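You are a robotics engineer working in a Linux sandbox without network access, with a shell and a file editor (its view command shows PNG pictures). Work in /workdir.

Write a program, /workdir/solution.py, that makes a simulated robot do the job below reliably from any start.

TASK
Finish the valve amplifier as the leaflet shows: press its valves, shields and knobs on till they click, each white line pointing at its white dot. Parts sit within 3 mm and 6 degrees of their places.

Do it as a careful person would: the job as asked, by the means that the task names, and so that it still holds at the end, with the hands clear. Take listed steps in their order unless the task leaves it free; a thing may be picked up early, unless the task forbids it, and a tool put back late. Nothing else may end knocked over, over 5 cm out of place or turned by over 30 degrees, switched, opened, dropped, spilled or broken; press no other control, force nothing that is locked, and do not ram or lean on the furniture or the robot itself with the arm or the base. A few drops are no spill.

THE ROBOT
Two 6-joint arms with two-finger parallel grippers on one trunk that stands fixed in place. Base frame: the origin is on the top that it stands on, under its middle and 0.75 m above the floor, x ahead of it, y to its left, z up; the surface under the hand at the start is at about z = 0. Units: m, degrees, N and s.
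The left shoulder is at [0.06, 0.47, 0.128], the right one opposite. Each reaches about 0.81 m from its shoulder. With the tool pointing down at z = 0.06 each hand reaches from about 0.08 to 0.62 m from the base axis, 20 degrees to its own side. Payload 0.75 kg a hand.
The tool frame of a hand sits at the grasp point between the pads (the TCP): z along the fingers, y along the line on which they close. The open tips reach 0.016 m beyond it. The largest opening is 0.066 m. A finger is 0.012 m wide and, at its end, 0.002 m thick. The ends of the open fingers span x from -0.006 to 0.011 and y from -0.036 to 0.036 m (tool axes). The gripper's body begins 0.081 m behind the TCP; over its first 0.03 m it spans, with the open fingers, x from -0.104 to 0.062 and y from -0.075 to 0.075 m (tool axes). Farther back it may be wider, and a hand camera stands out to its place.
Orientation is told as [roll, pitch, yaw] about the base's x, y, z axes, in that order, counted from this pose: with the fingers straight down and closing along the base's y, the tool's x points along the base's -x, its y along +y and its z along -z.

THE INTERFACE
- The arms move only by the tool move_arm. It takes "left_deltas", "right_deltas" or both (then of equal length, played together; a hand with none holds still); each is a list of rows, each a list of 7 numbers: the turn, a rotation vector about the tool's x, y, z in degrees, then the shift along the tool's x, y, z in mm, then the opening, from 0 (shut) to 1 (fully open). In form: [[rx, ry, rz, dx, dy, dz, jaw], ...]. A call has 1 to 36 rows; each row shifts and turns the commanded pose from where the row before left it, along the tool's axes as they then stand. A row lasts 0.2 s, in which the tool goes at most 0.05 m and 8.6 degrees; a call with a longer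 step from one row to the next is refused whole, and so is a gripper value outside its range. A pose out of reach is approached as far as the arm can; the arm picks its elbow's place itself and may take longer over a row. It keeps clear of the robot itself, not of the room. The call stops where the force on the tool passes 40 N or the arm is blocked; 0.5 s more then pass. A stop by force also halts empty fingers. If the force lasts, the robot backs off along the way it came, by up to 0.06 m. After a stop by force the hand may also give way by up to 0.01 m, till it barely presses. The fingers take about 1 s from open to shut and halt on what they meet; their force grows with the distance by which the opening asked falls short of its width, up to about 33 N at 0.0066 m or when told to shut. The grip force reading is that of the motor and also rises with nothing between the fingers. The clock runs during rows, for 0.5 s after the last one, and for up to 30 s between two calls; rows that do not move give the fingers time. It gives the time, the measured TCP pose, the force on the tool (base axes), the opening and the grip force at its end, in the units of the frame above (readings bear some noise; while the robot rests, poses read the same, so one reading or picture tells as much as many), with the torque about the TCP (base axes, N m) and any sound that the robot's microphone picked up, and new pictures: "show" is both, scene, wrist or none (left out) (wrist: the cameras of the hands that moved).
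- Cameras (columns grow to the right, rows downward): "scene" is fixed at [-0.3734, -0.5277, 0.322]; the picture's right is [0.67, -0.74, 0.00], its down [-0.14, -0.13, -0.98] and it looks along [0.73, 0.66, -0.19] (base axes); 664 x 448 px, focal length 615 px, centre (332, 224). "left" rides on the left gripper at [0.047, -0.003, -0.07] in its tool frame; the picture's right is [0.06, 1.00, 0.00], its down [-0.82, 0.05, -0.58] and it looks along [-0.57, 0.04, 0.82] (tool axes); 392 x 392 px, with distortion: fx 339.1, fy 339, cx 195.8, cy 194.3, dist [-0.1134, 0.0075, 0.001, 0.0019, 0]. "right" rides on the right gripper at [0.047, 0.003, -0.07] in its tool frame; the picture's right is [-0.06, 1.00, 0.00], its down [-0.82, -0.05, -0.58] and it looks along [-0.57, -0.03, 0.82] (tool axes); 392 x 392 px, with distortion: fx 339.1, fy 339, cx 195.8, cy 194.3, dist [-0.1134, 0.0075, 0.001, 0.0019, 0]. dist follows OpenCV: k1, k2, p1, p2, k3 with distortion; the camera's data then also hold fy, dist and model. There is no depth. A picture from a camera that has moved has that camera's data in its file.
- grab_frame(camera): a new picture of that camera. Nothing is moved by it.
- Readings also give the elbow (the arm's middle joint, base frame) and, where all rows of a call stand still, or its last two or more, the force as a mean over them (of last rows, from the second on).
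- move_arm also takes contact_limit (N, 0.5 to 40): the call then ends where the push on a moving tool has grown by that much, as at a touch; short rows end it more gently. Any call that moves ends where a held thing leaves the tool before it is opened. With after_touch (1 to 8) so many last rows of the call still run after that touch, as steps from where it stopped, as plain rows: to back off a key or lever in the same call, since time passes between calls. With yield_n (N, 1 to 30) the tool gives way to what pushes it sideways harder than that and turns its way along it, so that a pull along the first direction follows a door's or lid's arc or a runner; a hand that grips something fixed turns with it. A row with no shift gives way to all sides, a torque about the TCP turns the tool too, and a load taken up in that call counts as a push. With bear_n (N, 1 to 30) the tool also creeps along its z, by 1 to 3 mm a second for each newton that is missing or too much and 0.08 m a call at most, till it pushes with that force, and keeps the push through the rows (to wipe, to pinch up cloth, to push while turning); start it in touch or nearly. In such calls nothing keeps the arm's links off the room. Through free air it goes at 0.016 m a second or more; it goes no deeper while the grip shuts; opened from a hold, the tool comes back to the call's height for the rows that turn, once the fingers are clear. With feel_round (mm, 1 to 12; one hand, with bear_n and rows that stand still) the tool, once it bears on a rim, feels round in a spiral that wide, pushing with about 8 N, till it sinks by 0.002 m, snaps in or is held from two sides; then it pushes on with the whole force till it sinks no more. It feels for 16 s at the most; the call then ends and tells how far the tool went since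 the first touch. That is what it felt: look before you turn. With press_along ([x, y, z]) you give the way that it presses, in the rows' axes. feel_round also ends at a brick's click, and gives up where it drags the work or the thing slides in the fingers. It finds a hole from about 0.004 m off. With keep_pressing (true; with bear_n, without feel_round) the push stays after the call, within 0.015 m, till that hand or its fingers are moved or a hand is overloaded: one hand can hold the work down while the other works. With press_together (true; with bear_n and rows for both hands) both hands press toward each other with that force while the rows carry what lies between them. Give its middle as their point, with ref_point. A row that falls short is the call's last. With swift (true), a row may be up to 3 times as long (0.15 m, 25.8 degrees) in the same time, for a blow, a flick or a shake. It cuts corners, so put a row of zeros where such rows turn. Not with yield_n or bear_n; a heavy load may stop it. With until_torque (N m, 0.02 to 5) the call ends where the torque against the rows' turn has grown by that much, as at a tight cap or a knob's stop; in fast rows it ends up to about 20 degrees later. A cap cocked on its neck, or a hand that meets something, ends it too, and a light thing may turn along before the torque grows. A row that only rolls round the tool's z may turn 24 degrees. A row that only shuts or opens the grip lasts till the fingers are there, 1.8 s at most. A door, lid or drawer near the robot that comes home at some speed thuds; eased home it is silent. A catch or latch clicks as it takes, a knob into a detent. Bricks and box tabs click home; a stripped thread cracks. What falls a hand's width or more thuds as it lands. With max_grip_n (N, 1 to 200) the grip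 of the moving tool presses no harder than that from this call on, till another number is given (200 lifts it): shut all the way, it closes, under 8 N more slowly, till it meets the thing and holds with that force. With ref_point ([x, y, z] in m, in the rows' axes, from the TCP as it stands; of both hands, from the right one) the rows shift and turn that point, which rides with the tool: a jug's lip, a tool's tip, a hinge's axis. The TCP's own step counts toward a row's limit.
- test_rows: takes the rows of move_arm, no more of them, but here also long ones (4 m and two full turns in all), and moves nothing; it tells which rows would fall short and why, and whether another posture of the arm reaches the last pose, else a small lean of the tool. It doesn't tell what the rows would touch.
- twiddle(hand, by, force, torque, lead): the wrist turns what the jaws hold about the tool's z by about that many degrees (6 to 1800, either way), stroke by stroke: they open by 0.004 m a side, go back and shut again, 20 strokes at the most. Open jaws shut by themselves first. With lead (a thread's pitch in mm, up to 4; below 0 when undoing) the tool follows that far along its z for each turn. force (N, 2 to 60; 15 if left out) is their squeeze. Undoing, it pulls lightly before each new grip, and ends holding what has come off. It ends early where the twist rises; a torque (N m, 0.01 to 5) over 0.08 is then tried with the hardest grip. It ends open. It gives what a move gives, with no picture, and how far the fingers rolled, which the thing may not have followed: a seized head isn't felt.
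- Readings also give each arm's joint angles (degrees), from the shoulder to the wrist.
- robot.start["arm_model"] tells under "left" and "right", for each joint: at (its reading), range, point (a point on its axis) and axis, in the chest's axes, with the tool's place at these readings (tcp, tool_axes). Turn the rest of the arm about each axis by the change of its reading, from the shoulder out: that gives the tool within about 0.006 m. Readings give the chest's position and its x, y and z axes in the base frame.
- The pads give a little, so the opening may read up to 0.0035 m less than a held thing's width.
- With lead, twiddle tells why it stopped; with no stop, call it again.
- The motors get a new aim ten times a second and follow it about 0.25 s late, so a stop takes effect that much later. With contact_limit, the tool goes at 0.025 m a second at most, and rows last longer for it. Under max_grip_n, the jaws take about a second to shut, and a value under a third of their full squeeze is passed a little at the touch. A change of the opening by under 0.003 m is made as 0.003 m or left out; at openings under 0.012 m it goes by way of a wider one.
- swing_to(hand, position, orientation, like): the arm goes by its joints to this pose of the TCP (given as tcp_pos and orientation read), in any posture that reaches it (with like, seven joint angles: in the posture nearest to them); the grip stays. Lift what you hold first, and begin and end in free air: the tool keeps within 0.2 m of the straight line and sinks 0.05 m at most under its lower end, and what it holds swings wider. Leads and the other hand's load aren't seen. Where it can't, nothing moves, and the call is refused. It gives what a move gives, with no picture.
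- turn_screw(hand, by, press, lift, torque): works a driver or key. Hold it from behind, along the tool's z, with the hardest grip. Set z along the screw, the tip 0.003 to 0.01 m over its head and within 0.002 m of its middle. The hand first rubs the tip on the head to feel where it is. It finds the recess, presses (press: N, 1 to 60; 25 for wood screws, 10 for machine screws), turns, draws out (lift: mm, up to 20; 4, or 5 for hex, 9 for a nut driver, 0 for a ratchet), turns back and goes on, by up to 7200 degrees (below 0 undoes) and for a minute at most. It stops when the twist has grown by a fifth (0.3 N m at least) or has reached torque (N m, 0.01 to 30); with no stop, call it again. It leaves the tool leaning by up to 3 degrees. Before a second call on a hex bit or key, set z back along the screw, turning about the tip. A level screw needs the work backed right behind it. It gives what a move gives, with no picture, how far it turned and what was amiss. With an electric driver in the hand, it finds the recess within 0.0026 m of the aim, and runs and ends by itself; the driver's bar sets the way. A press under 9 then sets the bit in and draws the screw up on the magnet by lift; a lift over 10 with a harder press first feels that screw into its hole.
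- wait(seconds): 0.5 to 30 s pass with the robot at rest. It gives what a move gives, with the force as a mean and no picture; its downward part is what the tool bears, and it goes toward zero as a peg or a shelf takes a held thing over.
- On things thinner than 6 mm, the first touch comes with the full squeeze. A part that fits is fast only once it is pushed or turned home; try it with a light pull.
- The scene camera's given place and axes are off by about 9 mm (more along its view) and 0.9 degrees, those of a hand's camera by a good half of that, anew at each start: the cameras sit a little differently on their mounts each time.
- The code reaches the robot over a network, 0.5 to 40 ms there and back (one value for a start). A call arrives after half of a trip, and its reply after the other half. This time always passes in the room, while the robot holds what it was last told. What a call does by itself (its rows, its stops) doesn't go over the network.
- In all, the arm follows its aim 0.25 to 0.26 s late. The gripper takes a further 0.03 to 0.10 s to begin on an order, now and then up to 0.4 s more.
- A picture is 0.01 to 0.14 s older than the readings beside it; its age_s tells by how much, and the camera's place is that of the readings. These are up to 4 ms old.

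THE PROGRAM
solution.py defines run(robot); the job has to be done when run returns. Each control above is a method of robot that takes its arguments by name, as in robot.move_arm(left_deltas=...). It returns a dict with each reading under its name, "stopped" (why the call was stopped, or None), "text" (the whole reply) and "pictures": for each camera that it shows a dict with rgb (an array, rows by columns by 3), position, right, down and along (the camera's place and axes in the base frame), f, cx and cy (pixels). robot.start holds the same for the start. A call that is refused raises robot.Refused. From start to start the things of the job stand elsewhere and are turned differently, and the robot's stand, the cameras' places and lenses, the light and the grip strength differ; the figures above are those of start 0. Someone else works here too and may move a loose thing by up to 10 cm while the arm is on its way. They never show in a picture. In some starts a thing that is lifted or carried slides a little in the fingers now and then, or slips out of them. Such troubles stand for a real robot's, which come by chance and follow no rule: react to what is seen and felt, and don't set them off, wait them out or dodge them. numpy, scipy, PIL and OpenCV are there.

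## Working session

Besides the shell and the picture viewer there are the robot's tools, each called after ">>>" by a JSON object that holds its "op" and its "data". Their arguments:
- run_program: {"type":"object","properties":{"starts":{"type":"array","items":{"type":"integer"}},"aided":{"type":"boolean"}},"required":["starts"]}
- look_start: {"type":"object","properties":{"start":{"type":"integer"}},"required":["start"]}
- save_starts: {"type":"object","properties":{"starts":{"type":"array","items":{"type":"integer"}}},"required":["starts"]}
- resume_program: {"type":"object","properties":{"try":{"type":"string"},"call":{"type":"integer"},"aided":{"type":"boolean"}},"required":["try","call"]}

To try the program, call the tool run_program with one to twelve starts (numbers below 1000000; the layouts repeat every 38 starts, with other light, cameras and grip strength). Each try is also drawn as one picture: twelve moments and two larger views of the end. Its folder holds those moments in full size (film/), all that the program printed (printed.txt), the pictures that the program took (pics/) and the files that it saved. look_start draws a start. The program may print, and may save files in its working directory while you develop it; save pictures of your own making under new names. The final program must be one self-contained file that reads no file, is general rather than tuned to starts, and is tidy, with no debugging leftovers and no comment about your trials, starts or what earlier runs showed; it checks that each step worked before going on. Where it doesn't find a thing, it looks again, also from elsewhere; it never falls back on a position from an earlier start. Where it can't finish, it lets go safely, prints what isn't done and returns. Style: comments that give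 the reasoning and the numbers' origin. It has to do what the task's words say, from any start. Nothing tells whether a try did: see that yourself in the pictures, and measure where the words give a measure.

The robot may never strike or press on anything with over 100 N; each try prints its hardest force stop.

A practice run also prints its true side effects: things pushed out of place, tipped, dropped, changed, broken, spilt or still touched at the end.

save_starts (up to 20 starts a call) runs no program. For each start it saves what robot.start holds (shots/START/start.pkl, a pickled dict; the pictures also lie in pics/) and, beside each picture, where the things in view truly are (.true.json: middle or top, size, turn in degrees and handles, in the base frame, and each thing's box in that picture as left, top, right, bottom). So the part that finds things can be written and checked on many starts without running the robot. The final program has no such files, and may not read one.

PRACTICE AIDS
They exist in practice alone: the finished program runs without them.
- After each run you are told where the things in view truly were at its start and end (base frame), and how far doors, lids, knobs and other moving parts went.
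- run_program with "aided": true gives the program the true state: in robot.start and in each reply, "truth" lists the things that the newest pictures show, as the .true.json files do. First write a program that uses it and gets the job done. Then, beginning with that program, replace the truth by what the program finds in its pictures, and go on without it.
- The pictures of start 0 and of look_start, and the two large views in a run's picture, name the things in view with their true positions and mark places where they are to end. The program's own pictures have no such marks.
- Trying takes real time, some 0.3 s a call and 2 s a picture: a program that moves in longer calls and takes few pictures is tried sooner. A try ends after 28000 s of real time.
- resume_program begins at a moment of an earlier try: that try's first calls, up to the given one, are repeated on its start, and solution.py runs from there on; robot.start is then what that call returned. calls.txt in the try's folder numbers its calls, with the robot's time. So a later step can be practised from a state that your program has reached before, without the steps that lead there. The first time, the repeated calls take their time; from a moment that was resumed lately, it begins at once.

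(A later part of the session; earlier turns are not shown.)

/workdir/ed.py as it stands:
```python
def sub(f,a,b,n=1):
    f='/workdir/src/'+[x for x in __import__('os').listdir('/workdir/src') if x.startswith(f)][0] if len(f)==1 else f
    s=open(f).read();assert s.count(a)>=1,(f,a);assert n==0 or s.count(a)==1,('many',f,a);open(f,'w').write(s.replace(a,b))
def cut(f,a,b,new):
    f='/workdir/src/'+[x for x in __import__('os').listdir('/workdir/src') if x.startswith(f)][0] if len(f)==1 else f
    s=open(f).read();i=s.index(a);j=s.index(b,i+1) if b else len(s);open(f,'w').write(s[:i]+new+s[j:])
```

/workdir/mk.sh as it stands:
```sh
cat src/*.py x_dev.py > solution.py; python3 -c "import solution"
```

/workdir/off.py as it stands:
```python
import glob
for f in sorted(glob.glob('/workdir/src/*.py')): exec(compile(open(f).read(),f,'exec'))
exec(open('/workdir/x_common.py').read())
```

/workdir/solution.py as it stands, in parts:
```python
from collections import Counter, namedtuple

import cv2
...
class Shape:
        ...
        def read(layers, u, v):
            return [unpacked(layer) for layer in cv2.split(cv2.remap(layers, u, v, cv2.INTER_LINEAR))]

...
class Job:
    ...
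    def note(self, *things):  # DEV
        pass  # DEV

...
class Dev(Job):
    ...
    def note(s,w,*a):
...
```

```bash
cd /workdir && cat src/e_plan.py
```

```text
# --------------------------------------------------------------------------- how to hold a part and where to put it

ROLLS = np.arange(0, 360, 15) * DEG
PAD_MIDDLE = 2 * MM
MOVE_COST = 3.0
# The pads spring back by up to 1.8 mm each, so it takes more of a gap than that to let go.
RELEASE_GAP = 2.5 * MM


def grip_poses(grips):
    """The tool's pose in the part's frame for grips (height on the axis that is pinched, how far beyond the
    TCP that is, the tool's angle from the axis, its roll about the axis, the fingers' gap before they shut)."""
    height, beyond, pitch, roll, _ = np.moveaxis(grips, -1, 0)
    R = turns(UP, roll) @ turns(EY, pitch + np.pi)
    return Pose(R, height[..., None] * UP - PAD_MIDDLE * R[..., 0] - beyond[..., None] * R[..., 2])


def grip_width(kind, grips):
    return 2 * MM * kind.body[np.minimum(np.searchsorted(kind.body[:, 1], grips[..., 0] / MM), len(kind.body) - 1), 2]


def grip_spans(kind, grips, least=0.0):
    """The fingers' openings when shut and when open, with at least a given gap."""
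    return grip_width(kind, grips)[..., None] + np.maximum(grips[..., 4:], least) * [0, 2]


def finger_points(tools, openings):
    return placed(tools, fingers(0) + openings[..., None, None] * (fingers(1) - fingers(0)))


def holding_cost(kind, grips):
    """How poor grips are in themselves: infinite where the hand would be in the part's way."""
    height, beyond, pitch, _, gap = np.moveaxis(grips, -1, 0)
    tools, body = grip_poses(grips), Stack(Pose(), kind.body)
    free = body.distance(finger_points(tools, grip_width(kind, grips))).min(-1) > -1.8 * MM
    free &= (body.distance(placed(tools, HAND_BALLS[:, :3])) - HAND_BALLS[:, 3]).min(-1) > 1 * MM
    low, high, price = np.transpose(kind.holds) * [[MM], [MM], [1]]
    held = height[..., None] + kind.length / 2
    cost = np.where((held >= low - 1e-6) & (held <= high + 1e-6), price, np.inf).min(-1)
    # Near the tips the pads are narrow, so a part is held by little there, above all if it lies across them.
    cost = cost + (0.15 + np.sin(pitch) ** 2) * (np.maximum(beyond - 4 * MM, 0) / (5 * MM)) ** 2 + cramped(gap)
    return np.where(free & (beyond > -6 * MM) & (beyond < 13 * MM) & (gap < 10 * MM), cost, np.inf)


def unseen_cost(kind, grips, mount):
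    """For fitting, the hand's camera has to show the white line: within its field, not at too flat an angle
    and, on a valve, from in front, where an error of the valve's place doesn't look like a turn."""
    if kind is SHIELD:
        return 0
    cameras = grip_poses(grips) @ mount
    sight = unit(cameras.p - kind.line.mean(0))
    outside = np.maximum(np.arccos(-np.sum(sight * cameras.R[..., 2], -1)) - 24 * DEG, 0) / (2.5 * DEG)
    flat = np.maximum(0.25 - sight @ kind.line_faces, 0) / 0.07
    aside = wrapped(grips[..., 3] - np.pi) / (40 * DEG) * (kind in VALVES)
    return np.minimum(outside ** 2 + flat ** 2 + aside ** 2, 8)


def cramped(clearance):
    """Places are known to about 1 mm, and the hand keeps to its way about as well."""
    return (np.maximum(5 * MM - clearance, 0) / (2.5 * MM)) ** 2 + (np.maximum(2.5 * MM - clearance, 0) / MM) ** 2


def way_out(tools):
    """The way up that doesn't take the fingers toward what lies between them."""
    closing = tools.R[..., 1]
    return unit(UP - closing[..., 2:] * closing)


def reach_cost(arm, solids, tools, rise):
    """How awkward an array of tool poses are for an arm to get into and to rise out of."""
    q, high = arm.solve(tools), arm.solve(tools.shifted(way_out(tools) * rise))
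    spare = np.minimum(range_left(q), range_left(high))
    tilt = np.arccos(-tools.R[..., 2, 2].clip(-1, 1))
    # A stretched arm is imprecise, and so is one that works at the end of a joint's range.
    cost = (tilt / (38 * DEG)) ** 2 + (np.maximum(47 * DEG - q[..., 2], 0) / (9 * DEG)) ** 2
    cost += (np.maximum(9 * DEG - spare, 0) / (6 * DEG)) ** 2
    # Plans stay short of the hard limits, since a part never sits in the hand quite as planned.
    cost += (np.maximum(4 * DEG - spare, 0) / (0.7 * DEG)) ** 2 + (np.maximum(tilt - 67 * DEG, 0) / (2 * DEG)) ** 2
    cost += (np.maximum(np.abs(q[..., 3]) - 90 * DEG, 0) / (30 * DEG)) ** 2
    for barred in arm.barred:
        cost += 20 * (np.abs(q - barred).max(-1) < 12 * DEG)
    cost[(spare < 0.5 * DEG) | (tilt > 76 * DEG) | (np.abs(q - high).max(-1) > 40 * DEG)] = np.inf
    usable = cost < np.inf
    if usable.any():
        q, tools = q[usable], tools[usable]
        forearm = along(tools.p - HAND * tools.R[:, :, 2], arm.elbow(q), 8)
        clearance = np.minimum(room(solids, forearm).min(0) - LINK_RADIUS, own_room(arm, q, tools))
        cost[usable] += np.where(clearance > -5 * MM, cramped(clearance), np.inf)
    return cost


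def hand_room(solids, tools, spans):
    """The room that the hand has in a list of poses, with its fingers at either end of their span, and on
    its way out of them, till it is above the amplifier's deck."""
    least = room(solids, finger_points(tools, spans[:, 0]), 5 * MM).min(-1)
    for rise in np.array([0, 20, 40, 60]) * MM:
        poses = tools.shifted(way_out(tools) * rise)
        least = np.minimum(least, room(solids, finger_points(poses, spans[:, 1]), 5 * MM).min(-1))
        if rise < 30 * MM:
            least = np.minimum(least, (room(solids, placed(poses, HAND_BALLS[:, :3]), 40 * MM) - HAND_BALLS[:, 3]).min(-1))
    return least


class Place:
    """Somewhere to take a part from or to put it. `entry` is how far it has to be lowered after it first
    meets something; `onward` is, for each roll about its axis, the cost of what would be left to do."""

    def __init__(self, pose, entry=0.0, final=False):
        self.pose, self.entry, self.final = pose, entry, final
        self.onward = np.zeros(len(ROLLS))

    def rolled(self):
        return self.pose @ Pose(turns(UP, ROLLS), np.zeros((len(ROLLS), 3)))

    def costs(self, arms, solids, tools, spans):
        """The cost of an array of tool poses for each arm, and the room that they have."""
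        cost = np.array([reach_cost(arm, solids, tools, self.entry + 25 * MM) for arm in arms])
        usable = cost.min(0) < np.inf
        clearance = np.full(usable.shape, -np.inf)
        if usable.any():
            clearance[usable] = hand_room(solids, tools[usable], np.broadcast_to(spans, (*usable.shape, 2))[usable])
        return cost * (2 if self.final else 1) + cramped(clearance), clearance


Plan = namedtuple("Plan", "cost room part arm grip place")


def grip_grid(kind):
    """A kind's usable grips, by rolls and all else, and what each costs in itself."""
    heights = [h for low, high, _ in kind.holds for h in np.linspace(low, high, 2 + int((high - low) / 14))]
    # A knob is so low that only the very tips can take it.
    grips = np.array([(h * MM - kind.length / 2, beyond * MM, pitch * DEG, 0, 4 * MM) for h in heights
                      for beyond in ((9, 12) if kind is KNOB else (2, 9)) for pitch in range(-130, 131, 10)])
    cost = holding_cost(kind, grips)
    return grips[cost < np.inf] + ROLLS[:, None, None] * np.eye(5)[3], cost[cost < np.inf]


def plan_move(arms, solids, part, goal, stops, rng):
    """The first move of the cheapest way to bring a part to its goal, if need be with stops where it is put
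    down and taken anew, or by the other hand."""
    kind, here = part.kind, Place(part.pose, 25 * MM)
    grips, holding = grip_grid(kind)
    tools, spans = grip_poses(grips), grip_spans(kind, grips)

    def table(place):
        """Costs by the part's roll at the place, by arm, and by grip."""
        cost = place.costs(arms, solids, place.pose @ tools, spans)[0]
        return np.array([np.roll(cost, -k, axis=1) for k in range(len(ROLLS))])

    def unseen(grips, place):
        return unseen_cost(kind, grips, arms[0].mount()) if place.final else 0

    places = [goal] + stops
    tables = [table(place) + unseen(grips, place) for place in places]
    for stop in stops:
        stop.onward = np.full(len(ROLLS), np.inf)
    for _ in range(3):
        ahead = np.min([(costs + place.onward[:, None, None, None]).min(0) for place, costs in zip(places, tables)], 0)
        for stop, costs in zip(stops, tables[1:]):
            stop.onward = (costs + ahead + holding).min(axis=(1, 2, 3)) + MOVE_COST

    # Only a part that stands upright keeps its roll when the fingers shut.
    direct = kind is SHIELD or (part.lined and part.upright())
    first, options = table(here)[0] + holding, []
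    for place, costs in list(zip(places, tables))[0 if direct else 1:]:
        total = first + costs + place.onward[:, None, None, None]
        for side, arm in enumerate(arms):
            roll, *index = np.unravel_index(total[:, side].argmin(), total[:, side].shape)
            options.append((total[:, side].min(), len(options), arm, grips[tuple(index)], place, roll))

    def polished(cost, _, arm, grip, place, roll):
        """Tight spots lie between the grid's steps."""
        for size in (1, 1, 0.7, 0.5, 0.3):
            tried = grip + rng.normal(0, size, (120, 5)) * [3 * MM, 3 * MM, 6 * DEG, 7 * DEG, 1.5 * MM]
            tried[0] = grip
            held = grip_poses(tried)
            taking, room_here = here.costs([arm], solids, part.pose @ held, grip_spans(kind, tried))
            putting, room_there = place.costs([arm], solids, place.rolled()[roll] @ held, grip_spans(kind, tried, RELEASE_GAP))
            total = taking[0] + putting[0] + holding_cost(kind, tried) + unseen(tried, place) + place.onward[roll]
            best = total.argmin()
            grip = tried[best]
        return Plan(total[best], min(room_here[best], room_there[best], grip[4]), part, arm, grip, place)

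    plans = [polished(*option) for option in sorted(options)[:4] if option[0] < np.inf]
    return min(plans, key=lambda plan: plan.cost, default=Plan(np.inf, -np.inf, part, None, None, None))


def best_grip(arms, solids, part, grips, spans, own_costs=0):
    """The arm and the one of some grips that best suit a part which is to stay where it is."""
    costs = Place(part.pose, final=True).costs(arms, solids, part.pose @ grip_poses(grips), spans)[0] + own_costs
    if costs.min() > 40:
        raise Setback(f"the hand can't get at a {part.kind.name}")
    side, *index = np.unravel_index(costs.argmin(), costs.shape)
    return arms[side], grips[tuple(index)]


def goal_place(amp, kind, index):
    """A valve's base sits on its socket, a shield on the deck, a knob 1.3 mm above it."""
    if kind is KNOB:
        xy, foot, line, entry = SHAFTS[index], DECK + 1.3 * MM, SHAFT_DOT, 12.5 * MM
    elif kind is SHIELD:
        xy, foot, line, entry = SOCKETS[index], DECK - 0.7 * MM, EX, 70 * MM
    else:
        xy, foot, line, entry = SOCKETS[index], SOCKET_TOP - 13 * MM, SOCKET_DOT, 13 * MM
    goal = Place(amp @ Pose(axes_from(UP, line), np.r_[xy, foot + kind.length / 2]), entry, final=True)
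    if kind is not SHIELD:
        goal.onward[1:] = np.inf
    return goal


def free_holes(scene, part):
    """A valve can stand only in a hole of its board."""
    others = [other.solid() for other in scene.parts if other is not part]
    poses = [scene.valve_board @ Pose(p=np.r_[hole, FOAM_TOP - 13 * MM + part.kind.length / 2]) for hole in HOLES]
    return [Place(pose, 13 * MM) for pose in poses if room(others, pose @ part.kind.skin).min() > 4 * MM]


def level_places(scene, part, standing, bare, rng, count=7):
    """Free places where a part can stand, on the table or the knobs' board, or lie on the table."""
    kind, solids, places = part.kind, scene.solids(part), []
    for _ in range(400):
        axis = UP if standing else heading(rng.uniform(0, 7))
        floor = rng.choice([0, 8 * MM]) if standing else 0
        middle = np.r_[rng.uniform([0.14, -0.33], [0.46, 0.33]) + scene.amp.p[:2] * [0, 1], floor]
        # All round it the ground is level and nothing stands near.
        around = middle + heading(ROLLS) * (kind.radius + 8 * MM)
        around = np.vstack([around + (axis - axis * UP) * kind.length * end for end in (-0.5, 0, 0.5)])
        level = np.abs(room(solids, around + UP * 12 * MM) - 12 * MM).max() < 0.5 * MM
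        if level and (floor or bare(around)):
            places.append(Place(Pose(axes_from(axis, EX), middle + UP * (kind.length / 2 if standing else kind.radius))))
        if len(places) == count:
            break
    return places
```

```bash
cd /workdir && sed -n 1,380p src/f_job.py
```

```text
# --------------------------------------------------------------------------- the job

# The leaflet's steps. Of the two shields the inner one goes first, while it has room on one side.
STEPS = [(SHORT, 0), (SHORT, 1), (TALL, 2), (TALL, 3), (SHIELD, 1), (SHIELD, 0), (KNOB, 0), (KNOB, 1), (KNOB, 2)]
MOVES_FOR_A_STEP = 10
# A spigot or a shaft finds its hole from 1.5 mm off, so tries 2 mm apart leave no gap.
# The hand itself scatters by 1 mm, so the middle is worth a second try.
SEARCH = [0 * EX] * 2 + [heading(k * 60 * DEG) * 2 * MM for k in (0, 2, 4, 1, 3, 5)] + [
    heading(k * 30 * DEG) * 3.8 * MM for k in range(12)]
# How far behind its goal the tool may come to rest without having met anything.
SLACK = 3 * MM
# The joints' friction shows as up to 15 N; more than that is a touch. While the arm keeps moving the same
# way, that reading changes by less than 4 N from step to step.
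FIRM_TOUCH, LIGHT_TOUCH = 17, 4
# Push fits go home under 30 N at most; at 40 N the robot stops by itself.
PRESS_FORCES = (14, 18, 22, 26, 30, 33)
# The quality of a fit is about 0.25 where a part is, and under 0.05 where there is none.
LIKELY, CERTAIN = 0.07, 0.13
# A white line has a contrast of 0.5 to 1.2; a highlight, or a line in glare, has under 0.4.
LEGIBLE = 0.42


class Job:
    def __init__(self, robot):
        self.driver = Driver(robot)
        self.arms = list(self.driver.arms.values())
        self.scene = Scene(self.arms)
        self.rng = np.random.default_rng(0)
        self.overview, self.last_seen = [], {}
        self.worked_at, self.mended, self.excused = np.zeros(3), [], 0
        # The arm at work, the part in its hand, that part's pose in the tool frame and a picture of it there.
        self.arm, self.part, self.held, self.sight = self.arms[0], None, None, None

    # ------------------------------------------------------------------ moving

    def obstacles(self, arm):
        other, = (other for other in self.arms if other is not arm)
        return self.scene.solids(self.part) + arm_solids(other, self.driver.joints(other))

    def balls(self, arm):
        if self.part is None:
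            return hand_balls(arm.opening)
        skin = self.held @ self.part.kind.skin[::3]
        return hand_balls(self.driver.width(arm), np.c_[skin, np.zeros(len(skin))])

    def go(self, arm, q):
        """Moves through free air; False if it didn't get there. From a stop it goes back the way it came."""
        if not arm.in_step:
            self.driver.take_command(arm)
        route = find_route(self.obstacles(arm), arm, self.driver.joints(arm), q, self.balls(arm), self.rng)
        for via in route or []:
            start = self.driver.joints(arm)
            try:
                self.driver.follow(arm, [via])
            except Stopped:
                self.check_hold()
                self.driver.follow(arm, [start])
                return False
        return bool(route)

    def use(self, arm):
        """The arms take turns, so the other one gets out of the way."""
        if arm is not self.arm:
            self.go(self.arm, PARKED)
            self.arm = arm

    def use_nearer(self, point):
        self.use(min(self.arms, key=lambda arm: np.linalg.norm(arm.shoulder - point) - 0.05 * (arm is self.arm)))

    def slide(self, tool):
        """Moves in a straight line."""
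        start = self.driver.tool(self.arm)
        count = int(start.gap(tool)[0] / (12 * MM)) + 1
        self.driver.follow(self.arm, [self.arm.solve(start.toward(tool, (k + 1) / count)) for k in range(count)])

    def sink(self, tool, steering, touch=FIRM_TOUCH):
        """Moves down to a pose, and gives how far the tool stays behind. Where friction holds it back it comes
        on when more is asked; where it doesn't, it has met something. Friction also makes a sinking arm stray
        sideways. The shift `steering` makes up for both, and is improved in place while the way is free."""
        out, lead, behind = way_out(tool), 0, np.inf
        while True:
            self.slide(tool.shifted(steering - out * lead))
            before, behind = behind, (self.driver.tool(self.arm).p - tool.p) @ out
            if behind < SLACK:
                break
            if before - behind < 1.2 * MM or self.driver.force(self.arm) @ out > touch:
                return behind
            lead += 3 * MM
        tip = self.held @ (-UP * self.part.kind.length / 2) if self.part else np.zeros(3)
        steering -= 0.7 * (self.driver.tool(self.arm) @ tip - tool @ tip) + out * lead
        steering.clip(np.array([-4, -4, -6]) * MM, np.array([4, 4, 1]) * MM, out=steering)
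        return behind

    def descend(self, tool, last):
        """Comes down to a height above a tool pose, in steps so short that a touch on the way stays light."""
        arm, out, steering = self.arm, way_out(tool), np.zeros(3)
        height = (self.driver.tool(arm).p - tool.p) @ out
        self.driver.settle(arm, tool.shifted(out * height), 1 * MM, 2)
        while height > last:
            height = max(height - (7 if height > 20 * MM else 4.5) * MM, last)
            if self.sink(tool.shifted(out * height), steering) > SLACK:
                arm.barred.append(arm.solve(tool))
                raise Setback("the hand met something on its way down")

    def clear_of(self, tool, least, balls):
        """The lowest pose on the way out of a tool pose in which the hand is in free air."""
        solids, best = self.obstacles(self.arm), (-np.inf, tool)
        for rise in least + np.arange(0, 90, 10) * MM:
            pose = tool.shifted(way_out(tool) * rise)
            q = self.arm.reach(pose)
            if q is None:
                break
            best = max(best, (min(*arm_rooms(solids, self.arm, q, balls), 14 * MM), pose), key=lambda option: option[0])
        return best[1]

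    def approach(self, tool, least):
        above = self.clear_of(tool, least, self.balls(self.arm))
        if above is tool or not self.go(self.arm, self.arm.solve(above)):
            raise Setback("there is no way there")
        # Over many rows, the robot's command drifts some millimetres from the one that is tracked.
        self.driver.take_command(self.arm)

    def reach_for(self, arm, tool, opening):
        self.use(arm)
        self.driver.set_opening(arm, opening)
        self.approach(tool, 30 * MM)

    def withdraw(self, least=20 * MM):
        """An empty hand rises till its fingers could also shut."""
        balls = np.vstack([self.balls(self.arm)] + [hand_balls(0)] * (self.part is None))
        self.slide(self.clear_of(self.driver.tool(self.arm), least, balls))

    # ------------------------------------------------------------------ looking

    def evidences(self, views):
        return [Evidence(view, self.scene.boxes()) for view in views]

    def others(self, part):
        return [other for other in self.scene.parts if other is not part]

    def view_of(self, target, distances, slants, merit):
        """Takes a picture from the best viewpoint that the arm can get to, if there is any."""
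        arm = self.arm
        options = viewpoints(self.obstacles(arm), arm, self.driver.joints(arm), target, distances, slants, merit, self.rng)
        for _, q in zip(range(6), options):
            if self.go(arm, q):
                if arm.opening < FULL_OPENING:
                    self.driver.set_opening(arm, FULL_OPENING)
                return self.driver.look(arm)
        return None

    def views_of(self, target, count, distances=(0.28, 0.34)):
        """Pictures from above and from sides as different as may be."""
        views = []

        def novelty(directions, _):
            sides = [unit(view.camera.p - target) for view in views]
            return np.min([np.linalg.norm(directions - side, axis=1) for side in sides], 0) if views else 4 * directions[:, 2]

        for _ in range(count):
            views += filter(None, [self.view_of(target, distances, (0, 35), novelty)])
        return views

    def find_amp(self, places):
        """Looks down on one place after another."""
        for x, y in places:
            self.use_nearer([x, y, 0])
            for view in self.views_of(np.array([x, y, DECK]), 1):
                amp = search_amp(view)
                if amp:
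                    return flat_pose(*amp.p[:2], yaw_of(amp))
        raise Missing("the amplifier is not to be seen")

    def calibrate_arms(self):
        """Each arm looks at the amplifier from postures as different as may be."""
        amp = self.find_amp([(0.3, 0.05), (0.3, 0.2), (0.3, -0.1), (0.38, 0.1), (0.22, 0), (0.3, -0.25), (0.3, 0.35)] * 2)
        sightings = []
        for arm in sorted(self.arms, key=lambda arm: arm is not self.arm):
            self.use(arm)
            tried = []

            def novelty(directions, postures):
                changes = [np.linalg.norm((postures - q) * [2, 2, 1.5, 1, 1.3, 0.6], axis=1) for q in tried]
                return np.min(changes, 0) if tried else directions[:, 2]

            for _ in range(16):
                view = self.view_of(amp @ AMID_MARKS, (0.17, 0.3), (0, 38), novelty)
                if not view:
                    continue
                tried.append(view.q)
                seen, marks, _ = track_amp(view, amp, 20 * MM)
                if len(marks) < 12:
                    seen, marks, _ = track_amp(view, search_amp(view) or amp, 3 * MM)
                if len(marks) >= 12:
                    sightings.append((view, view.camera.inv() @ seen))
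                    amp, misses = calibrate(self.arms, amp, sightings)
                    if sum(view.arm is arm and miss < 1.5 * MM for (view, _), miss in zip(sightings, misses)) >= 9:
                        break
        self.scene.amp = amp

    def sight_amp(self, near, count):
        """The amplifier's pose as the mean of some views; None if they don't show it near the given pose."""
        tracked = [track_amp(view, near, 3 * MM) for view in self.views_of(near @ AMID_MARKS, count, (0.22, 0.3))]
        steps = [np.r_[UP * wrapped(yaw_of(amp) - yaw_of(near)), (amp @ (UP * DECK) - near.p)[:2], 0]
                 for amp, marks, _ in tracked if len(marks) >= 10]
        return near.nudged(np.mean(steps, 0)) if steps else None

    def follow_amp(self):
        """The amplifier is light and may have been shifted, along with what is fitted on it."""
        old = self.scene.amp
        amp = self.sight_amp(old, 1)
        self.note("amp", amp and amp.gap(old))
        if amp and np.dot(amp.gap(old), (1, 0.08)) < 2 * MM:
            return
        if not amp:
            evidences = [Evidence(view, []) for view in self.views_of(old @ AMID_MARKS, 4)]
            amp = find_flat(AMPLIFIER, evidences, old.p[:2] - 0.11, old.p[:2] + 0.11, yaw_of(old) + np.array([-0.7, 0.7]), self.rng)
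        amp = amp and self.sight_amp(amp, 4)
        if not amp:
            raise Setback("the amplifier is not to be seen")
        self.scene.amp = amp
        for part in self.scene.fitted():
            part.pose = goal_place(amp, *part.fitted).pose

    def follow_board(self):
        """Each valve that goes into the foam or out of it drags the board by a few millimetres."""
        old = self.scene.valve_board
        self.use_nearer(old.p)
        views = self.views_of(old @ (UP * FOAM_TOP), 4, (0.22, 0.27))
        self.scene.valve_board = None
        board = find_flat(VALVE_BOARD, self.evidences(views), old.p[:2] - 30 * MM, old.p[:2] + 30 * MM,
                          yaw_of(old) + np.array([-0.3, 0.3]), self.rng)
        self.scene.valve_board = board or old
        if not board:
            raise Missing("the valves' board is not where it was")

    def survey(self):
        """Finds the boards, the leaflet and the parts that are still loose. The valves belong on the left,
        the other parts on the right."""
        scene, rng, y, views = self.scene, self.rng, self.scene.amp.p[1], {}
        for arm in sorted(self.arms, key=lambda arm: arm is not self.arm):
            self.use(arm)
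            views[arm.side] = [view for x, out in ((0.2, 0.17), (0.4, 0.17), (0.42, 0.35), (0.2, 0.35))
                               for view in self.views_of(np.array([x, y + np.sign(arm.shoulder[1]) * out, 20 * MM]), 4)]
        left, right = views["left"], views["right"]
        self.overview = left + right
        scene.leaflet = scene.leaflet or find_flat(LEAFLET, self.evidences(left[4:8] + right[4:8]),
                                                   (0.48, y - 0.22), (0.68, y + 0.22), (-2, -1.15), rng)
        scene.valve_board = scene.knob_board = None
        scene.valve_board = self.find_board(VALVE_BOARD, left[:8], y + 0.25)
        scene.knob_board = self.find_board(KNOB_BOARD, right[:8], y - 0.25)
        scene.parts = scene.fitted()
        scene.fence()
        self.gather(VALVES, left, (0.08, y + 0.05, 0), (0.54, y + 0.45, 8 * MM))
        self.gather((SHIELD, KNOB), right, (0.08, y - 0.42, 0), (0.54, y - 0.05, 8 * MM))
        for kind in scene.missing():
            self.search(kind, self.last_seen.get(kind, [0.3, y + (0.18 if kind in VALVES else -0.18), 0]))
        scene.surveyed = True

    def find_board(self, shape, views, y):
        """Where the given views don't show a board, more are taken of the place beside the amplifier."""
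        middle = np.array([0.3, y, 0])
        for _ in range(3):
            board = find_flat(shape, self.evidences(views), middle[:2] - (0.18, 0.15), middle[:2] + (0.18, 0.15), (0, np.pi), self.rng)
            if board:
                break
            self.use_nearer(middle)
            views = self.views_of(middle, 6)
        return board

    def gather(self, kinds, views, low, high, sure=CERTAIN):
        """Adds what the views show of missing parts; those that are not sure have to pass a closer look."""
        known = len(self.scene.parts)
        if set(kinds) & set(self.scene.missing()):
            find_parts(kinds, self.evidences(views), self.scene, low, high, self.rng)
        self.scene.fence()
        for part in self.scene.parts[known:]:
            if part.quality < sure:
                self.examine(part)

    def search(self, kind, near):
        """Looks closely at one patch of the table after another for a part that the survey didn't show.
        It may also have fallen on the foam or the amplifier."""
        patches = [np.array([x, self.scene.amp.p[1] + y, 0]) for x in (0.17, 0.31, 0.45) for y in np.arange(-3, 4) * 0.15]
        for patch in sorted(patches, key=lambda patch: np.linalg.norm(patch - near)):
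            if kind in self.scene.missing():
                self.use_nearer(patch)
                views = self.views_of(patch + UP * 30 * MM, 6, (0.22, 0.28))
                self.gather([kind], views, patch - [0.11, 0.11, 0], patch + [0.11, 0.11, DECK], np.inf)

    def bare(self, points):
        """Whether the table at these points has its usual colour in most views, so that nothing lies there."""
        votes = np.zeros((2, len(points)))
        for view in self.overview:
            uv = view.project(points)
            tint = np.log(sample(view.rgb, uv) + 20.0) - np.log(np.median(view.rgb[::8, ::8], (0, 1)) + 20)
            plain = np.linalg.norm(tint - tint.mean(-1, keepdims=True), axis=-1) < 0.25
            votes += view.inside(uv) * np.array([plain, ~plain])
        return np.all(votes[0] > votes[1])

    def examine(self, part):
        """Close views tell just how a part lies, which end is its top and where its white line is.
        If they don't show it, it is struck from the scene."""
        others = self.others(part)
        screens = self.scene.boxes() + [other.solid() for other in others]
        axis, start = part.pose.R[:, 2], self.rng.uniform(0, 7)
        if part.upright():
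            wishes = [heading(start + k * 90 * DEG) + UP for k in (0, 1, 2, 3, 0.5, 1.5, 2.5, 3.5)]
        else:
            ends, across = unit(axis - axis * UP), unit(np.cross(axis, UP))
            wishes = [ends + UP * 0.6, across + UP * 2, -ends + UP * 0.6, -across + UP * 2] * 2
        self.use_nearer(part.pose.p)
        evidences, part.quality = [], 0
        distances = (0.15, 0.22) if self.scene.surveyed else (0.2, 0.28)
        for count, wish in enumerate(wishes, 1):
            def merit(directions, _):
                sight = room(screens, part.pose.p + np.arange(20, 140, 10)[:, None, None] * MM * directions, 8 * MM)
                return 3 * directions @ unit(wish) + 100 * np.minimum(sight.min(0) - 8 * MM, 0)

            evidences += self.evidences(filter(None, [self.view_of(part.pose.p, distances, (10, 62), merit)]))
            if count >= 4 and len(evidences) >= 2:
                if refit(part, evidences, others, self.rng) and part.quality > CERTAIN or part.quality < LIKELY / 2:
                    break
        # Views from above leave the height in some doubt, which doesn't count against a clear fit.
        if part.quality < LIKELY or not part.rests(self.scene, (9 if part.quality > 1.25 * CERTAIN else 4.5) * MM):
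            self.scene.parts.remove(part)
        return part in self.scene.parts

    def line_miss(self, knob):
        """By how much a knob's line is turned from where it should be. Views in which glare hides it hardly count."""
        others, found = self.others(knob), [(0, 0.3)]
        for evidence in self.evidences(self.views_of(knob.pose.p, 3, (0.15, 0.19))):
            found.append(line_turn(KNOB, aligned(KNOB, knob.pose, evidence, 1.5 * MM, others)[0], evidence, others))
        self.note("knob", found)
        angles, contrasts = np.transpose(found)
        return np.average(angles, weights=contrasts ** 6)

    # ------------------------------------------------------------------ handling

    def grasp(self, part, grip):
        """Lowers the open fingers round a part and shuts them."""
        driver, arm, tool = self.driver, self.arm, part.pose @ grip_poses(grip)
        self.descend(tool, 2 * MM)
        driver.settle(arm, tool, 0.8 * MM, 3)
        driver.set_opening(arm, 0)
        width, opening = grip_spans(part.kind, grip)
        # The pads give, so the opening reads up to 3.5 mm less than the part's width.
        if abs(driver.width(arm) + 1.5 * MM - width) > 4 * MM:
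            driver.set_opening(arm, opening)
            raise Setback(f"the fingers missed a {part.kind.name}")
        # They also draw the part into their middle.
        held = driver.tool(arm).inv() @ part.pose
        self.part, self.held = part, Pose(axes_from(held.R[:, 2] * [1, 0, 1], held.R[:, 0]), held.p * [1, 0, 1])
        self.sight = Evidence(driver.look(arm), [])

    def take(self, arm, part, grip):
        """Picks a part up, after a last look to see that it is still there."""
        kind, pose = part.kind, part.pose
        self.reach_for(arm, pose @ grip_poses(grip), grip_spans(kind, grip)[1])
        quality = aligned(kind, pose, *self.evidences([self.driver.look(arm)]), 1.5 * MM, self.others(part))[1]
        self.note("pre", quality)
        if quality < LIKELY:
            if not self.examine(part):
                raise Missing(f"a {kind.name} is not where it was")
            if part.pose.gap(pose)[0] > 2 * MM:
                raise Setback(f"a {kind.name} has been moved")
            part.pose = pose
            self.reach_for(arm, pose @ grip_poses(grip), grip_spans(kind, grip)[1])
        self.grasp(part, grip)
        self.withdraw(25 * MM)

    def check_hold(self):
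        if self.part and self.driver.width(self.arm) < 2 * MM:
            kind, self.part = self.part.kind, None
            self.last_seen[kind] = self.driver.tool(self.arm).p
            raise Missing(f"a {kind.name} has slipped out")

    def watch(self, with_line):
```

```bash
cd /workdir && sed -n 381,720p src/f_job.py
```

```text
        """Looks at the part in the hand and follows it if it has slid or, as its white line tells, rolled.
        True if that comes to more than 1.5 mm or 3 degrees."""
        kind, before = self.part.kind, self.held
        evidence = Evidence(self.driver.look(self.arm), [])
        self.check_hold()
        slide = slide_between(kind, self.held, self.sight, evidence, self.rng)
        if slide:
            self.held, self.sight = slide @ self.held, evidence
            self.note("slid", before)
        if with_line:
            angle, contrast = line_turn(kind, evidence.view.tool @ self.held, evidence)
            self.note("line", evidence.view, angle, contrast)
            if contrast > LEGIBLE:
                self.held = self.held @ Pose(turn(UP * angle))
        return np.dot(self.held.gap(before), (1, 0.03)) > 1.5 * MM

    def aim(self, place, spans, least):
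        """The held part's pose at a place, with the roll that suits the hand best."""
        costs, clearance = place.costs([self.arm], self.scene.solids(self.part), place.rolled() @ self.held.inv(), spans)
        roll = np.argmin(costs[0] + place.onward)
        if clearance[roll] < least:
            raise Setback(f"a {self.part.kind.name} has slid so that it can't be brought to its place")
        return place.rolled()[roll]

    def straighten(self, goal, spans, least):
        """Turns a part that has entered its place till its white line points at the dot."""
        for _ in range(4):
            self.watch(True)
            at = self.driver.tool(self.arm) @ self.held
            miss = wrapped(yaw_of(goal.pose) - yaw_of(at))
            # The key leaves 12 degrees of play, so more is a misreading. Only a knob can be set right later.
            if abs(miss) > 15 * DEG and self.part.kind is KNOB:
                return
            if abs(miss) > 15 * DEG:
                raise Setback("a valve's line can't be read")
            self.aim(goal, spans, least)
            if abs(miss) < 1.2 * DEG:
                return
            self.slide(at.nudged(np.r_[UP * miss, 0, 0, 0]) @ self.held.inv())

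    def check_tipping(self, pose):
        """A part that is pressed on a rim may tip between the pads, and then pushes the hand aside."""
        before, foot = self.held, -UP * self.part.kind.length / 2
        if self.part.kind is not SHIELD:
            self.watch(False)
        stray = np.linalg.norm((self.driver.tool(self.arm) @ self.held @ foot - pose @ foot)[:2])
        if stray > 7 * MM or self.held.gap(before)[1] > 5 * DEG:
            raise Setback(f"a {self.part.kind.name} has tipped in the fingers")

    def lower(self, pose, entry):
        """Lowers the part into or onto something, to just short of its seat. Where it stays behind it has met
        a rim, and is tried anew a little to one side."""
        def tool(height, offset):
            return pose.shifted(UP * height + offset) @ self.held.inv()

        # A shield that is over its valve has little play, and would lever the valve out.
        driver, sleeve = self.driver, entry > 20 * MM
        height, snaps, steering = entry + 2 * MM, driver.snaps, np.zeros(3)
        for offset in np.array(SEARCH[1:8] * 2) * 0.6 if sleeve else SEARCH:
            # A run-up in free air teaches the steering.
            self.slide(tool(height + 12 * MM, offset))
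            for ahead in (8, 4, 0):
                self.sink(tool(height + ahead * MM, offset), steering)
            touch, free = FIRM_TOUCH if sleeve else driver.force(self.arm)[2] + LIGHT_TOUCH, True
            while free:
                aim = max(height - 7 * MM, 2 * MM)
                height = aim + self.sink(tool(aim, offset), steering.copy(), touch)
                self.note("low", aim, height, offset)
                self.check_hold()
                if height < 5.5 * MM or driver.snaps > snaps:
                    return
                free = aim > 4.5 * MM and height - aim < (SLACK if driver.force(self.arm)[2] < touch else SLACK / 2)
                touch = FIRM_TOUCH
            self.check_tipping(pose)
            # A rim stops a part 9 mm or more above its seat; below that it is in, and only sticks.
            if height < 7.5 * MM:
                return
            height = height + 2 * MM if sleeve else max(height, entry) + 2 * MM
        raise Setback(f"a {self.part.kind.name} doesn't go in")

    def lean(self, tool, force):
        """Commands the tool as far beyond a pose as it takes to push straight down there."""
        arm, q = self.arm, self.arm.solve(tool)
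        self.driver.play(arm, [q + arm.sag(q) + arm.trim + arm.wind_up(q, np.r_[-UP * force, 0, 0, 0])] * 4)

    def relax(self):
        self.lean(self.driver.tool(self.arm), 0)

    def press(self, tool):
        """Pushes down ever harder till there is a click, or till the fingers slide. The soft arm would wander
        off under the load, so it is steered back over the given pose."""
        snaps, aim, heights = self.driver.snaps, tool.p, []
        for force in PRESS_FORCES:
            here = self.driver.tool(self.arm).p
            heights.append(here[2])
            if self.driver.snaps > snaps or heights[:2][-1] - here[2] > 4 * MM:
                break
            aim = np.r_[(aim + 0.6 * (tool.p - here))[:2], here[2]]
            self.lean(Pose(tool.R, aim), force)
            self.note("press", force)
        # Let go under load, the arm would jump.
        self.relax()

    def push_home(self, part):
        """Presses a part in its place with the fingertips; on a shield they stand on either side of its hole.
        Gives how much higher than expected its top has turned out to be."""
        opening = (23 if part.kind is SHIELD else 4) * MM
        grips = np.array([(part.kind.length / 2, FINGER[-1, 0], pitch * DEG, roll, 0)
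                          for pitch in (0, -12, 12, -24, 24) for roll in ROLLS])
        arm, grip = best_grip(self.arms, self.scene.solids(part), part, grips, opening)
        tool = part.pose @ grip_poses(grip)
        self.reach_for(arm, tool, opening)
        self.driver.settle(arm, tool.shifted(UP * 9 * MM))
        self.slide(tool.shifted(UP * 2 * MM))
        self.press(tool)
        height = self.driver.tool(arm).p[2] - tool.p[2]
        self.withdraw()
        return height

    def put(self, place, spans, least):
        """Puts the held part down, or fits it. `least` is the room that the hand has to have there."""
        driver, arm = self.driver, self.arm
        snaps = driver.snaps
        # A shield is too smooth to be pressed while it is held; it gets a push from above later.
        pressed = place.final and self.part.kind is not SHIELD
        for _ in range(3):
            self.check_hold()
            pose = self.aim(place, spans, least)
            self.approach(pose @ self.held.inv(), place.entry + 14 * MM)
            if not self.watch(pressed):
                break
        pops = driver.pops
        if place.entry:
            self.lower(pose, place.entry)
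        else:
            self.descend(pose @ self.held.inv(), 9 * MM)
            driver.settle(arm, pose.shifted(UP * 5 * MM) @ self.held.inv())
            self.slide(pose.shifted(UP * -1.5 * MM) @ self.held.inv())
        self.relax()
        if driver.pops > pops:
            raise Setback("a fitted part has popped out")
        # A valve can't be turned once it has clicked, so its line is set first.
        if pressed and driver.snaps == snaps:
            self.straighten(place, spans, least)
        if pressed and driver.snaps == snaps:
            self.press(driver.tool(arm))
        self.release(pose, spans[1])

    def release(self, pose, opening):
        self.part.pose, self.part.lined, self.part = pose, False, None
        self.driver.set_opening(self.arm, opening)
        self.withdraw()

    def put_back(self):
        """After a setback, the part in the hand goes back to where it was taken from. Failing that, it is let
        down where it is. One that has clicked stays, since pulling on it would lift the amplifier."""
        part, spans = self.part, self.driver.width(self.arm) + np.array([1, 9]) * MM
        if part.fitted:
            self.relax()
            self.release(part.pose, spans[1])
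            return
        plugged = part.upright() and (part.kind in VALVES or part.pose.p[2] > DECK)
        try:
            self.withdraw(25 * MM)
            self.put(Place(part.pose, plugged * goal_place(self.scene.amp, part.kind, 0).entry), spans, -6 * MM)
        except Setback:
            self.check_hold()
        while self.part:
            tool = self.driver.tool(self.arm)
            lowest = (tool @ self.held @ part.kind.skin)[:, 2].min()
            if lowest < 0 or self.sink(tool.shifted(UP * -8 * MM), np.zeros(3)) > SLACK:
                self.relax()
                self.release(self.driver.tool(self.arm) @ self.held, spans[1])

    def set_knob(self, knob):
        """A knob has some 10 degrees of play on its shaft, so its line is checked from above and set right."""
        goal = goal_place(self.scene.amp, *knob.fitted)
        for _ in range(3):
            knob.pose = goal.pose
            miss = self.line_miss(knob)
            knob.lined = abs(miss) < 3.5 * DEG
            if knob.lined:
                return
            grips, holding = grip_grid(KNOB)
            holding = holding + unseen_cost(KNOB, grips, self.arm.mount())
            arm, grip = best_grip(self.arms, self.scene.solids(knob), knob, grips, grip_spans(KNOB, grips), holding)
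            knob.pose, spans = goal.pose @ Pose(turn(UP * miss)), grip_spans(KNOB, grip)
            self.reach_for(arm, knob.pose @ grip_poses(grip), spans[1])
            self.grasp(knob, grip)
            self.straighten(goal, spans, -2 * MM)
            self.relax()
            self.release(goal.pose, spans[1])
        print("Not certain: a knob's line may be off its dot.")
        knob.lined = True

    # ------------------------------------------------------------------ deciding

    def plan(self, part, goal):
        """Stops are weighed only if the way without them is poor."""
        scene, stops = self.scene, []
        for level in range(3):
            if level == 1 and part.kind not in VALVES:
                stops = level_places(scene, part, True, self.bare, self.rng)
            elif level == 1 and scene.valve_board:
                self.follow_board()
                stops = free_holes(scene, part)
            elif level == 2:
                stops += level_places(scene, part, False, self.bare, self.rng)
            plan = plan_move(self.arms, scene.solids(part), part, goal, stops, self.rng)
            if plan.cost < 5.5 + level * 4:
                break
        return plan

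    def choose(self, kind, goal):
        """The first move toward a goal, for the first part that proves easy to get at. One that lies on the
        amplifier has to be cleared from there in any case."""
        loose, plans = sorted(self.scene.loose(kind), key=lambda part: -part.pose.R[2, 2]), []
        if not loose:
            raise Missing(f"no {kind.name} is to be seen")
        for part in [part for part in loose if self.scene.on_amp(part)] or loose:
            self.last_seen[kind] = part.pose.p
            if not self.examine(part):
                raise Missing(f"a {kind.name} is not where it was")
            plans.append(self.plan(part, goal))
            self.note("plan", plans[-1])
            if plans[-1].room > 2 * MM:
                break
        return min(plans, key=lambda plan: plan.cost)

    def advance(self, step):
        """Makes one move toward a step: the one that fits its part, or one that puts it down handier."""
        driver, kind, goal = self.driver, step[0], goal_place(self.scene.amp, *step)
        plan = self.choose(kind, goal)
        if plan.room < -4 * MM:
            raise Setback(f"the hand can't get at a {kind.name}")
        part, final = plan.part, plan.place.final
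        self.take(plan.arm, part, plan.grip)
        snaps, self.worked_at = driver.snaps, plan.place.pose.p
        try:
            self.put(plan.place, grip_spans(kind, plan.grip, RELEASE_GAP), min(plan.room - 2 * MM, 1 * MM))
            if final and driver.snaps == snaps:
                height = self.push_home(part)
                if abs(height) > 3 * MM and driver.snaps == snaps:
                    part.pose = part.pose.shifted(UP * height)
                    raise Setback(f"a {kind.name} doesn't go home")
                part.fitted = step
        finally:
            if final and driver.snaps > snaps:
                part.fitted, part.pose = step, goal.pose

    def unheard(self):
        """How many of the parts that count as fitted have not been heard to click home and stay."""
        return len(self.scene.fitted()) - (self.driver.snaps - self.driver.pops) - self.excused

    def mend(self):
        """Presses the parts near the last place of work till all clicks are accounted for."""
        fitted = sorted(self.scene.fitted(), key=lambda part: np.linalg.norm(part.pose.p - self.worked_at))
        covered = [(SHORT, part.fitted[1]) for part in fitted if part.kind is SHIELD]
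        for part in [part for part in fitted if part.fitted not in covered][:5]:
            if self.unheard() > 0 and part not in self.mended:
                self.mended.append(part)
                self.push_home(part)
        if self.unheard() > 0:
            print("Not certain: a part is in its place, but was not heard to click.")
        self.excused, self.mended = self.excused + self.unheard(), []

    def take_stock(self):
        """Brings the scene up to date and makes sure of what has been fitted."""
        if self.scene.amp:
            self.follow_amp()
        else:
            self.calibrate_arms()
        if not self.scene.surveyed:
            self.survey()
        self.mend()
        for part in self.scene.fitted():
            if part.kind is KNOB and not part.lined:
                self.set_knob(part)

    def recover(self):
        """Empties the hand and brings it into free air."""
        self.check_hold()
        if self.part:
            self.put_back()
        else:
            self.withdraw()
        for part in self.scene.parts:
            part.lined = False

    def to_do(self):
        return [step for step in STEPS if step not in [part.fitted for part in self.scene.parts]]

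    def note(self, *things):  # DEV
        pass  # DEV

    def work(self):
        """Makes moves till all is fitted. After a setback it recovers, and surveys anew if something is missing."""
        moves, shaken = Counter(), False
        for arm in self.arms:
            self.go(arm, PARKED)
        while moves[len(self.to_do())] < MOVES_FOR_A_STEP:
            moves[len(self.to_do())] += 1
            try:
                if shaken:
                    self.recover()
                    shaken = False
                self.take_stock()
                if not self.to_do():
                    break
                self.advance(self.to_do()[0])
            except Exception as trouble:
                # Whatever has gone wrong, foreseen or not, the hand has to be made safe first.
                print(f"Setback: {trouble}.")
                self.note("SETBACK", trouble)
                shaken = True
                if isinstance(trouble, Missing):
                    self.scene.surveyed = False

    def finish(self):
        """Leaves the hands empty and clear, and tells what isn't done."""
        for _ in range(3):
            try:
                self.recover()
                if self.go(self.arm, PARKED):
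                    break
            except Exception as trouble:
                print(f"Setback: {trouble}.")
        for kind, index in self.to_do():
            print(f"Not done: the {kind.name} in place {index + 1}, counted from the GAIN side.")


def run(robot):
    job = Job(robot)
    job.work()
    job.finish()
```

```bash
cd /workdir && cat > /tmp/e1.py <<'EOF'
import sys
sys.path.insert(0,'/workdir')
from ed import *
sub('a','from collections import Counter, namedtuple\n','''"""Finishes the valve amplifier: two short valves, two tall ones, two shields and three knobs, in the
leaflet's order.

The hands are truly some degrees from where they read, and a valve finds its socket only from about 1.5 mm off.
So each arm is first calibrated against the marks on the amplifier's deck. All else is then found in the hand
cameras' pictures, by laying outlines over them.

A part is looked at closely before it is taken. One that lies on its side, or can't be held so that the hand
fits between the parts on the deck, is first put down handier. It is then lowered into its place by feel, turned
till its white line points at the dot, and pressed till it is heard to click. After any setback the hand is
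emptied and the scene is looked at anew.

Lengths are in m and angles in radians unless they are said to be otherwise.
"""

from collections import Counter, namedtuple
''')
EOF
python3 /tmp/e1.py
cat > mkfinal.sh <<'EOF'
cat src/*.py | grep -v 'self\.note(' | grep -v '# DEV' | cat -s > /tmp/final_raw.py
python3 - <<'PY'
import re
s=''.join(open(f).read() for f in sorted(__import__('glob').glob('/workdir/src/*.py')))
s=re.sub(r'    def note\(self, \*things\):  # DEV\n        pass  # DEV\n\n','',s)
s=''.join(l for l in s.splitlines(True) if 'self.note(' not in l and '# DEV' not in l)
open('/workdir/solution.py','w').write(s)
PY
python3 -c "import solution"; wc solution.py
EOF
sed -i 1d mkfinal.sh; sh mkfinal.sh; awk 'length>120{print FILENAME": "FNR": "length}' solution.py; python3 -m pyflakes solution.py 2>&1 | head; python3 -m pycodestyle --max-line-length=130 solution.py 2>&1 | head
python3 - <<'EOF'
import ast,collections
t=ast.parse(open('/workdir/solution.py').read())
loads=collections.Counter()
for n in ast.walk(t):
    if isinstance(n,ast.Name) and isinstance(n.ctx,ast.Load): loads[n.id]+=1
    if isinstance(n,ast.Attribute) and isinstance(n.ctx,ast.Load): loads[n.attr]+=1
for n in ast.walk(t):
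    if isinstance(n,(ast.FunctionDef,ast.ClassDef)) and not loads[n.name] and not n.name.startswith('__'): print('unused def',n.name)
    if isinstance(n,ast.Attribute) and isinstance(n.ctx,ast.Store) and not loads[n.attr]: print('unused attr',n.attr,n.lineno)
    if isinstance(n,ast.Name) and isinstance(n.ctx,ast.Store) and not loads[n.id] and n.id!='_': print('unused name',n.id,n.lineno)
    if isinstance(n,ast.FunctionDef):
        L={m.id for m in ast.walk(n) if isinstance(m,ast.Name) and isinstance(m.ctx,ast.Load)}
        for m in ast.walk(n):
            if isinstance(m,ast.Name) and isinstance(m.ctx,ast.Store) and m.id not in L and m.id!='_': print('local unused',n.name,m.id,m.lineno)
        for a in n.args.args:
            if a.arg not in L and a.arg not in('self','_'): print('arg unused',n.name,a.arg,n.lineno)
EOF
```

```text
  2208  14795 111807 solution.py
solution.py: 710: 121
solution.py: 740: 125
solution.py: 805: 122
solution.py: 926: 122
solution.py: 1014: 125
solution.py: 1017: 130
solution.py: 1050: 121
solution.py: 1073: 122
solution.py: 1131: 121
solution.py: 1134: 124
solution.py: 1167: 122
solution.py: 1184: 126
solution.py: 1263: 126
solution.py: 1265: 121
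solution.py: 1372: 123
solution.py: 1450: 127
solution.py: 1502: 121
solution.py: 1651: 123
solution.py: 1665: 126
solution.py: 1683: 122
solution.py: 1723: 132
solution.py: 1770: 135
solution.py: 1790: 122
solution.py: 1899: 121
python3.13: No module named pyflakes
python3.13: No module named pycodestyle
unused def angle_between
arg unused frames to_eye 895
arg unused polished cost 1443
```

```bash
cd /workdir && grep -l angle_between *.py src/*.py; awk 'length>120{print FILENAME": "FNR": "$0}' src/*.py
```

```text
e16.py
solution.py
t12.py
src/a_base.py
src/c_world.py: 166:     own = np.linalg.norm((tool @ front[:, :3])[:, None] - forearm[:-1], axis=-1).min(1) - front[:, 3] - 0.6 * LINK_RADIUS
src/c_world.py: 196:             return arm.solve(arm.tool(q).nudged(np.r_[rng.normal(0, 8 * spread, 3), rng.normal([0, 0, 2 * spread], spread)]))
src/d_find.py: 39:         picture = np.log(cv2.remap(view.rgb, uv, None, cv2.INTER_CUBIC, borderMode=cv2.BORDER_REPLICATE) + np.float32(20))
src/d_find.py: 160:             weight = worth * MM * FLAT_FOCAL / z * (read(maps[0], u, v)[2] > z - 5 * MM) * (elevation[:, None] < steepest)
src/d_find.py: 248: VALVE_BOARD = Shape(np.vstack([oblong(56, 65.5, 23), oblong(62.5, 72.5, 8)] + [ring(*hole / MM, 23, 5.5) for hole in HOLES]))
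src/d_find.py: 251: AMPLIFIER = Shape(np.vstack([oblong(100, 90, 50.7), oblong(111, 92, 52)] + [oblong(33, 20, 102) + (x, 63, 0) for x in (-52, 52)]))
src/d_find.py: 284:         maps = [e.widened(0.55 * doubt * FLAT_FOCAL / max(e.camera.p[2] - middles[0, 2], 0.15), others, len(shape.spots))
src/d_find.py: 307:     gain, seen, middle, direction = fit(shape, evidences, middles, heading(rng.uniform(*yaws, count)), 6 * MM, rng, 60)[0]
src/d_find.py: 365:                 pool += [Part(kind, *found[2:]) for found in fit(kind, evidences, *poses, 5 * MM, rng, 400, scene.parts)]
src/d_find.py: 368:             scores = [(*np.ravel(total_score(part.kind, evidences, maps, part.pose.p[None], part.pose.R[None, :, 2])), part)
src/d_find.py: 401:              - evidence.at(evidence.white, middles + side * across * (kind.line_width / 2 + blurred)) for side in (1, -1)]
src/d_find.py: 418:         contrast, share = line_contrast(kind, aligned(kind, pose, evidence, 1.5 * MM, others)[0], evidence, angles, 0, others)
src/d_find.py: 497:     (gain, seen, middle, axis), (second, *_) = sorted([first, near(first[2], -first[3], 2 * MM)], key=lambda found: -found[0])
src/d_find.py: 499:     part.pose, part.quality = Pose(axes_from(UP if axis[2] > np.cos(6 * DEG) else axis, EX), middle), gain / (seen + 100)
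src/e_plan.py: 102:             least = np.minimum(least, (room(solids, placed(poses, HAND_BALLS[:, :3]), 40 * MM) - HAND_BALLS[:, 3]).min(-1))
src/e_plan.py: 180:             putting, room_there = place.costs([arm], solids, place.rolled()[roll] @ held, grip_spans(kind, tried, RELEASE_GAP))
src/e_plan.py: 232:             places.append(Place(Pose(axes_from(axis, EX), middle + UP * (kind.length / 2 if standing else kind.radius))))
src/f_job.py: 146:         options = viewpoints(self.obstacles(arm), arm, self.driver.joints(arm), target, distances, slants, merit, self.rng)
src/f_job.py: 160:             return np.min([np.linalg.norm(directions - side, axis=1) for side in sides], 0) if views else 4 * directions[:, 2]
src/f_job.py: 178:         amp = self.find_amp([(0.3, 0.05), (0.3, 0.2), (0.3, -0.1), (0.38, 0.1), (0.22, 0), (0.3, -0.25), (0.3, 0.35)] * 2)
src/f_job.py: 219:             amp = find_flat(AMPLIFIER, evidences, old.p[:2] - 0.11, old.p[:2] + 0.11, yaw_of(old) + np.array([-0.7, 0.7]), self.rng)
src/f_job.py: 266:             board = find_flat(shape, self.evidences(views), middle[:2] - (0.18, 0.15), middle[:2] + (0.18, 0.15), (0, np.pi), self.rng)
src/f_job.py: 286:         patches = [np.array([x, self.scene.amp.p[1] + y, 0]) for x in (0.17, 0.31, 0.45) for y in np.arange(-3, 4) * 0.15]
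src/f_job.py: 399:         costs, clearance = place.costs([self.arm], self.scene.solids(self.part), place.rolled() @ self.held.inv(), spans)
```

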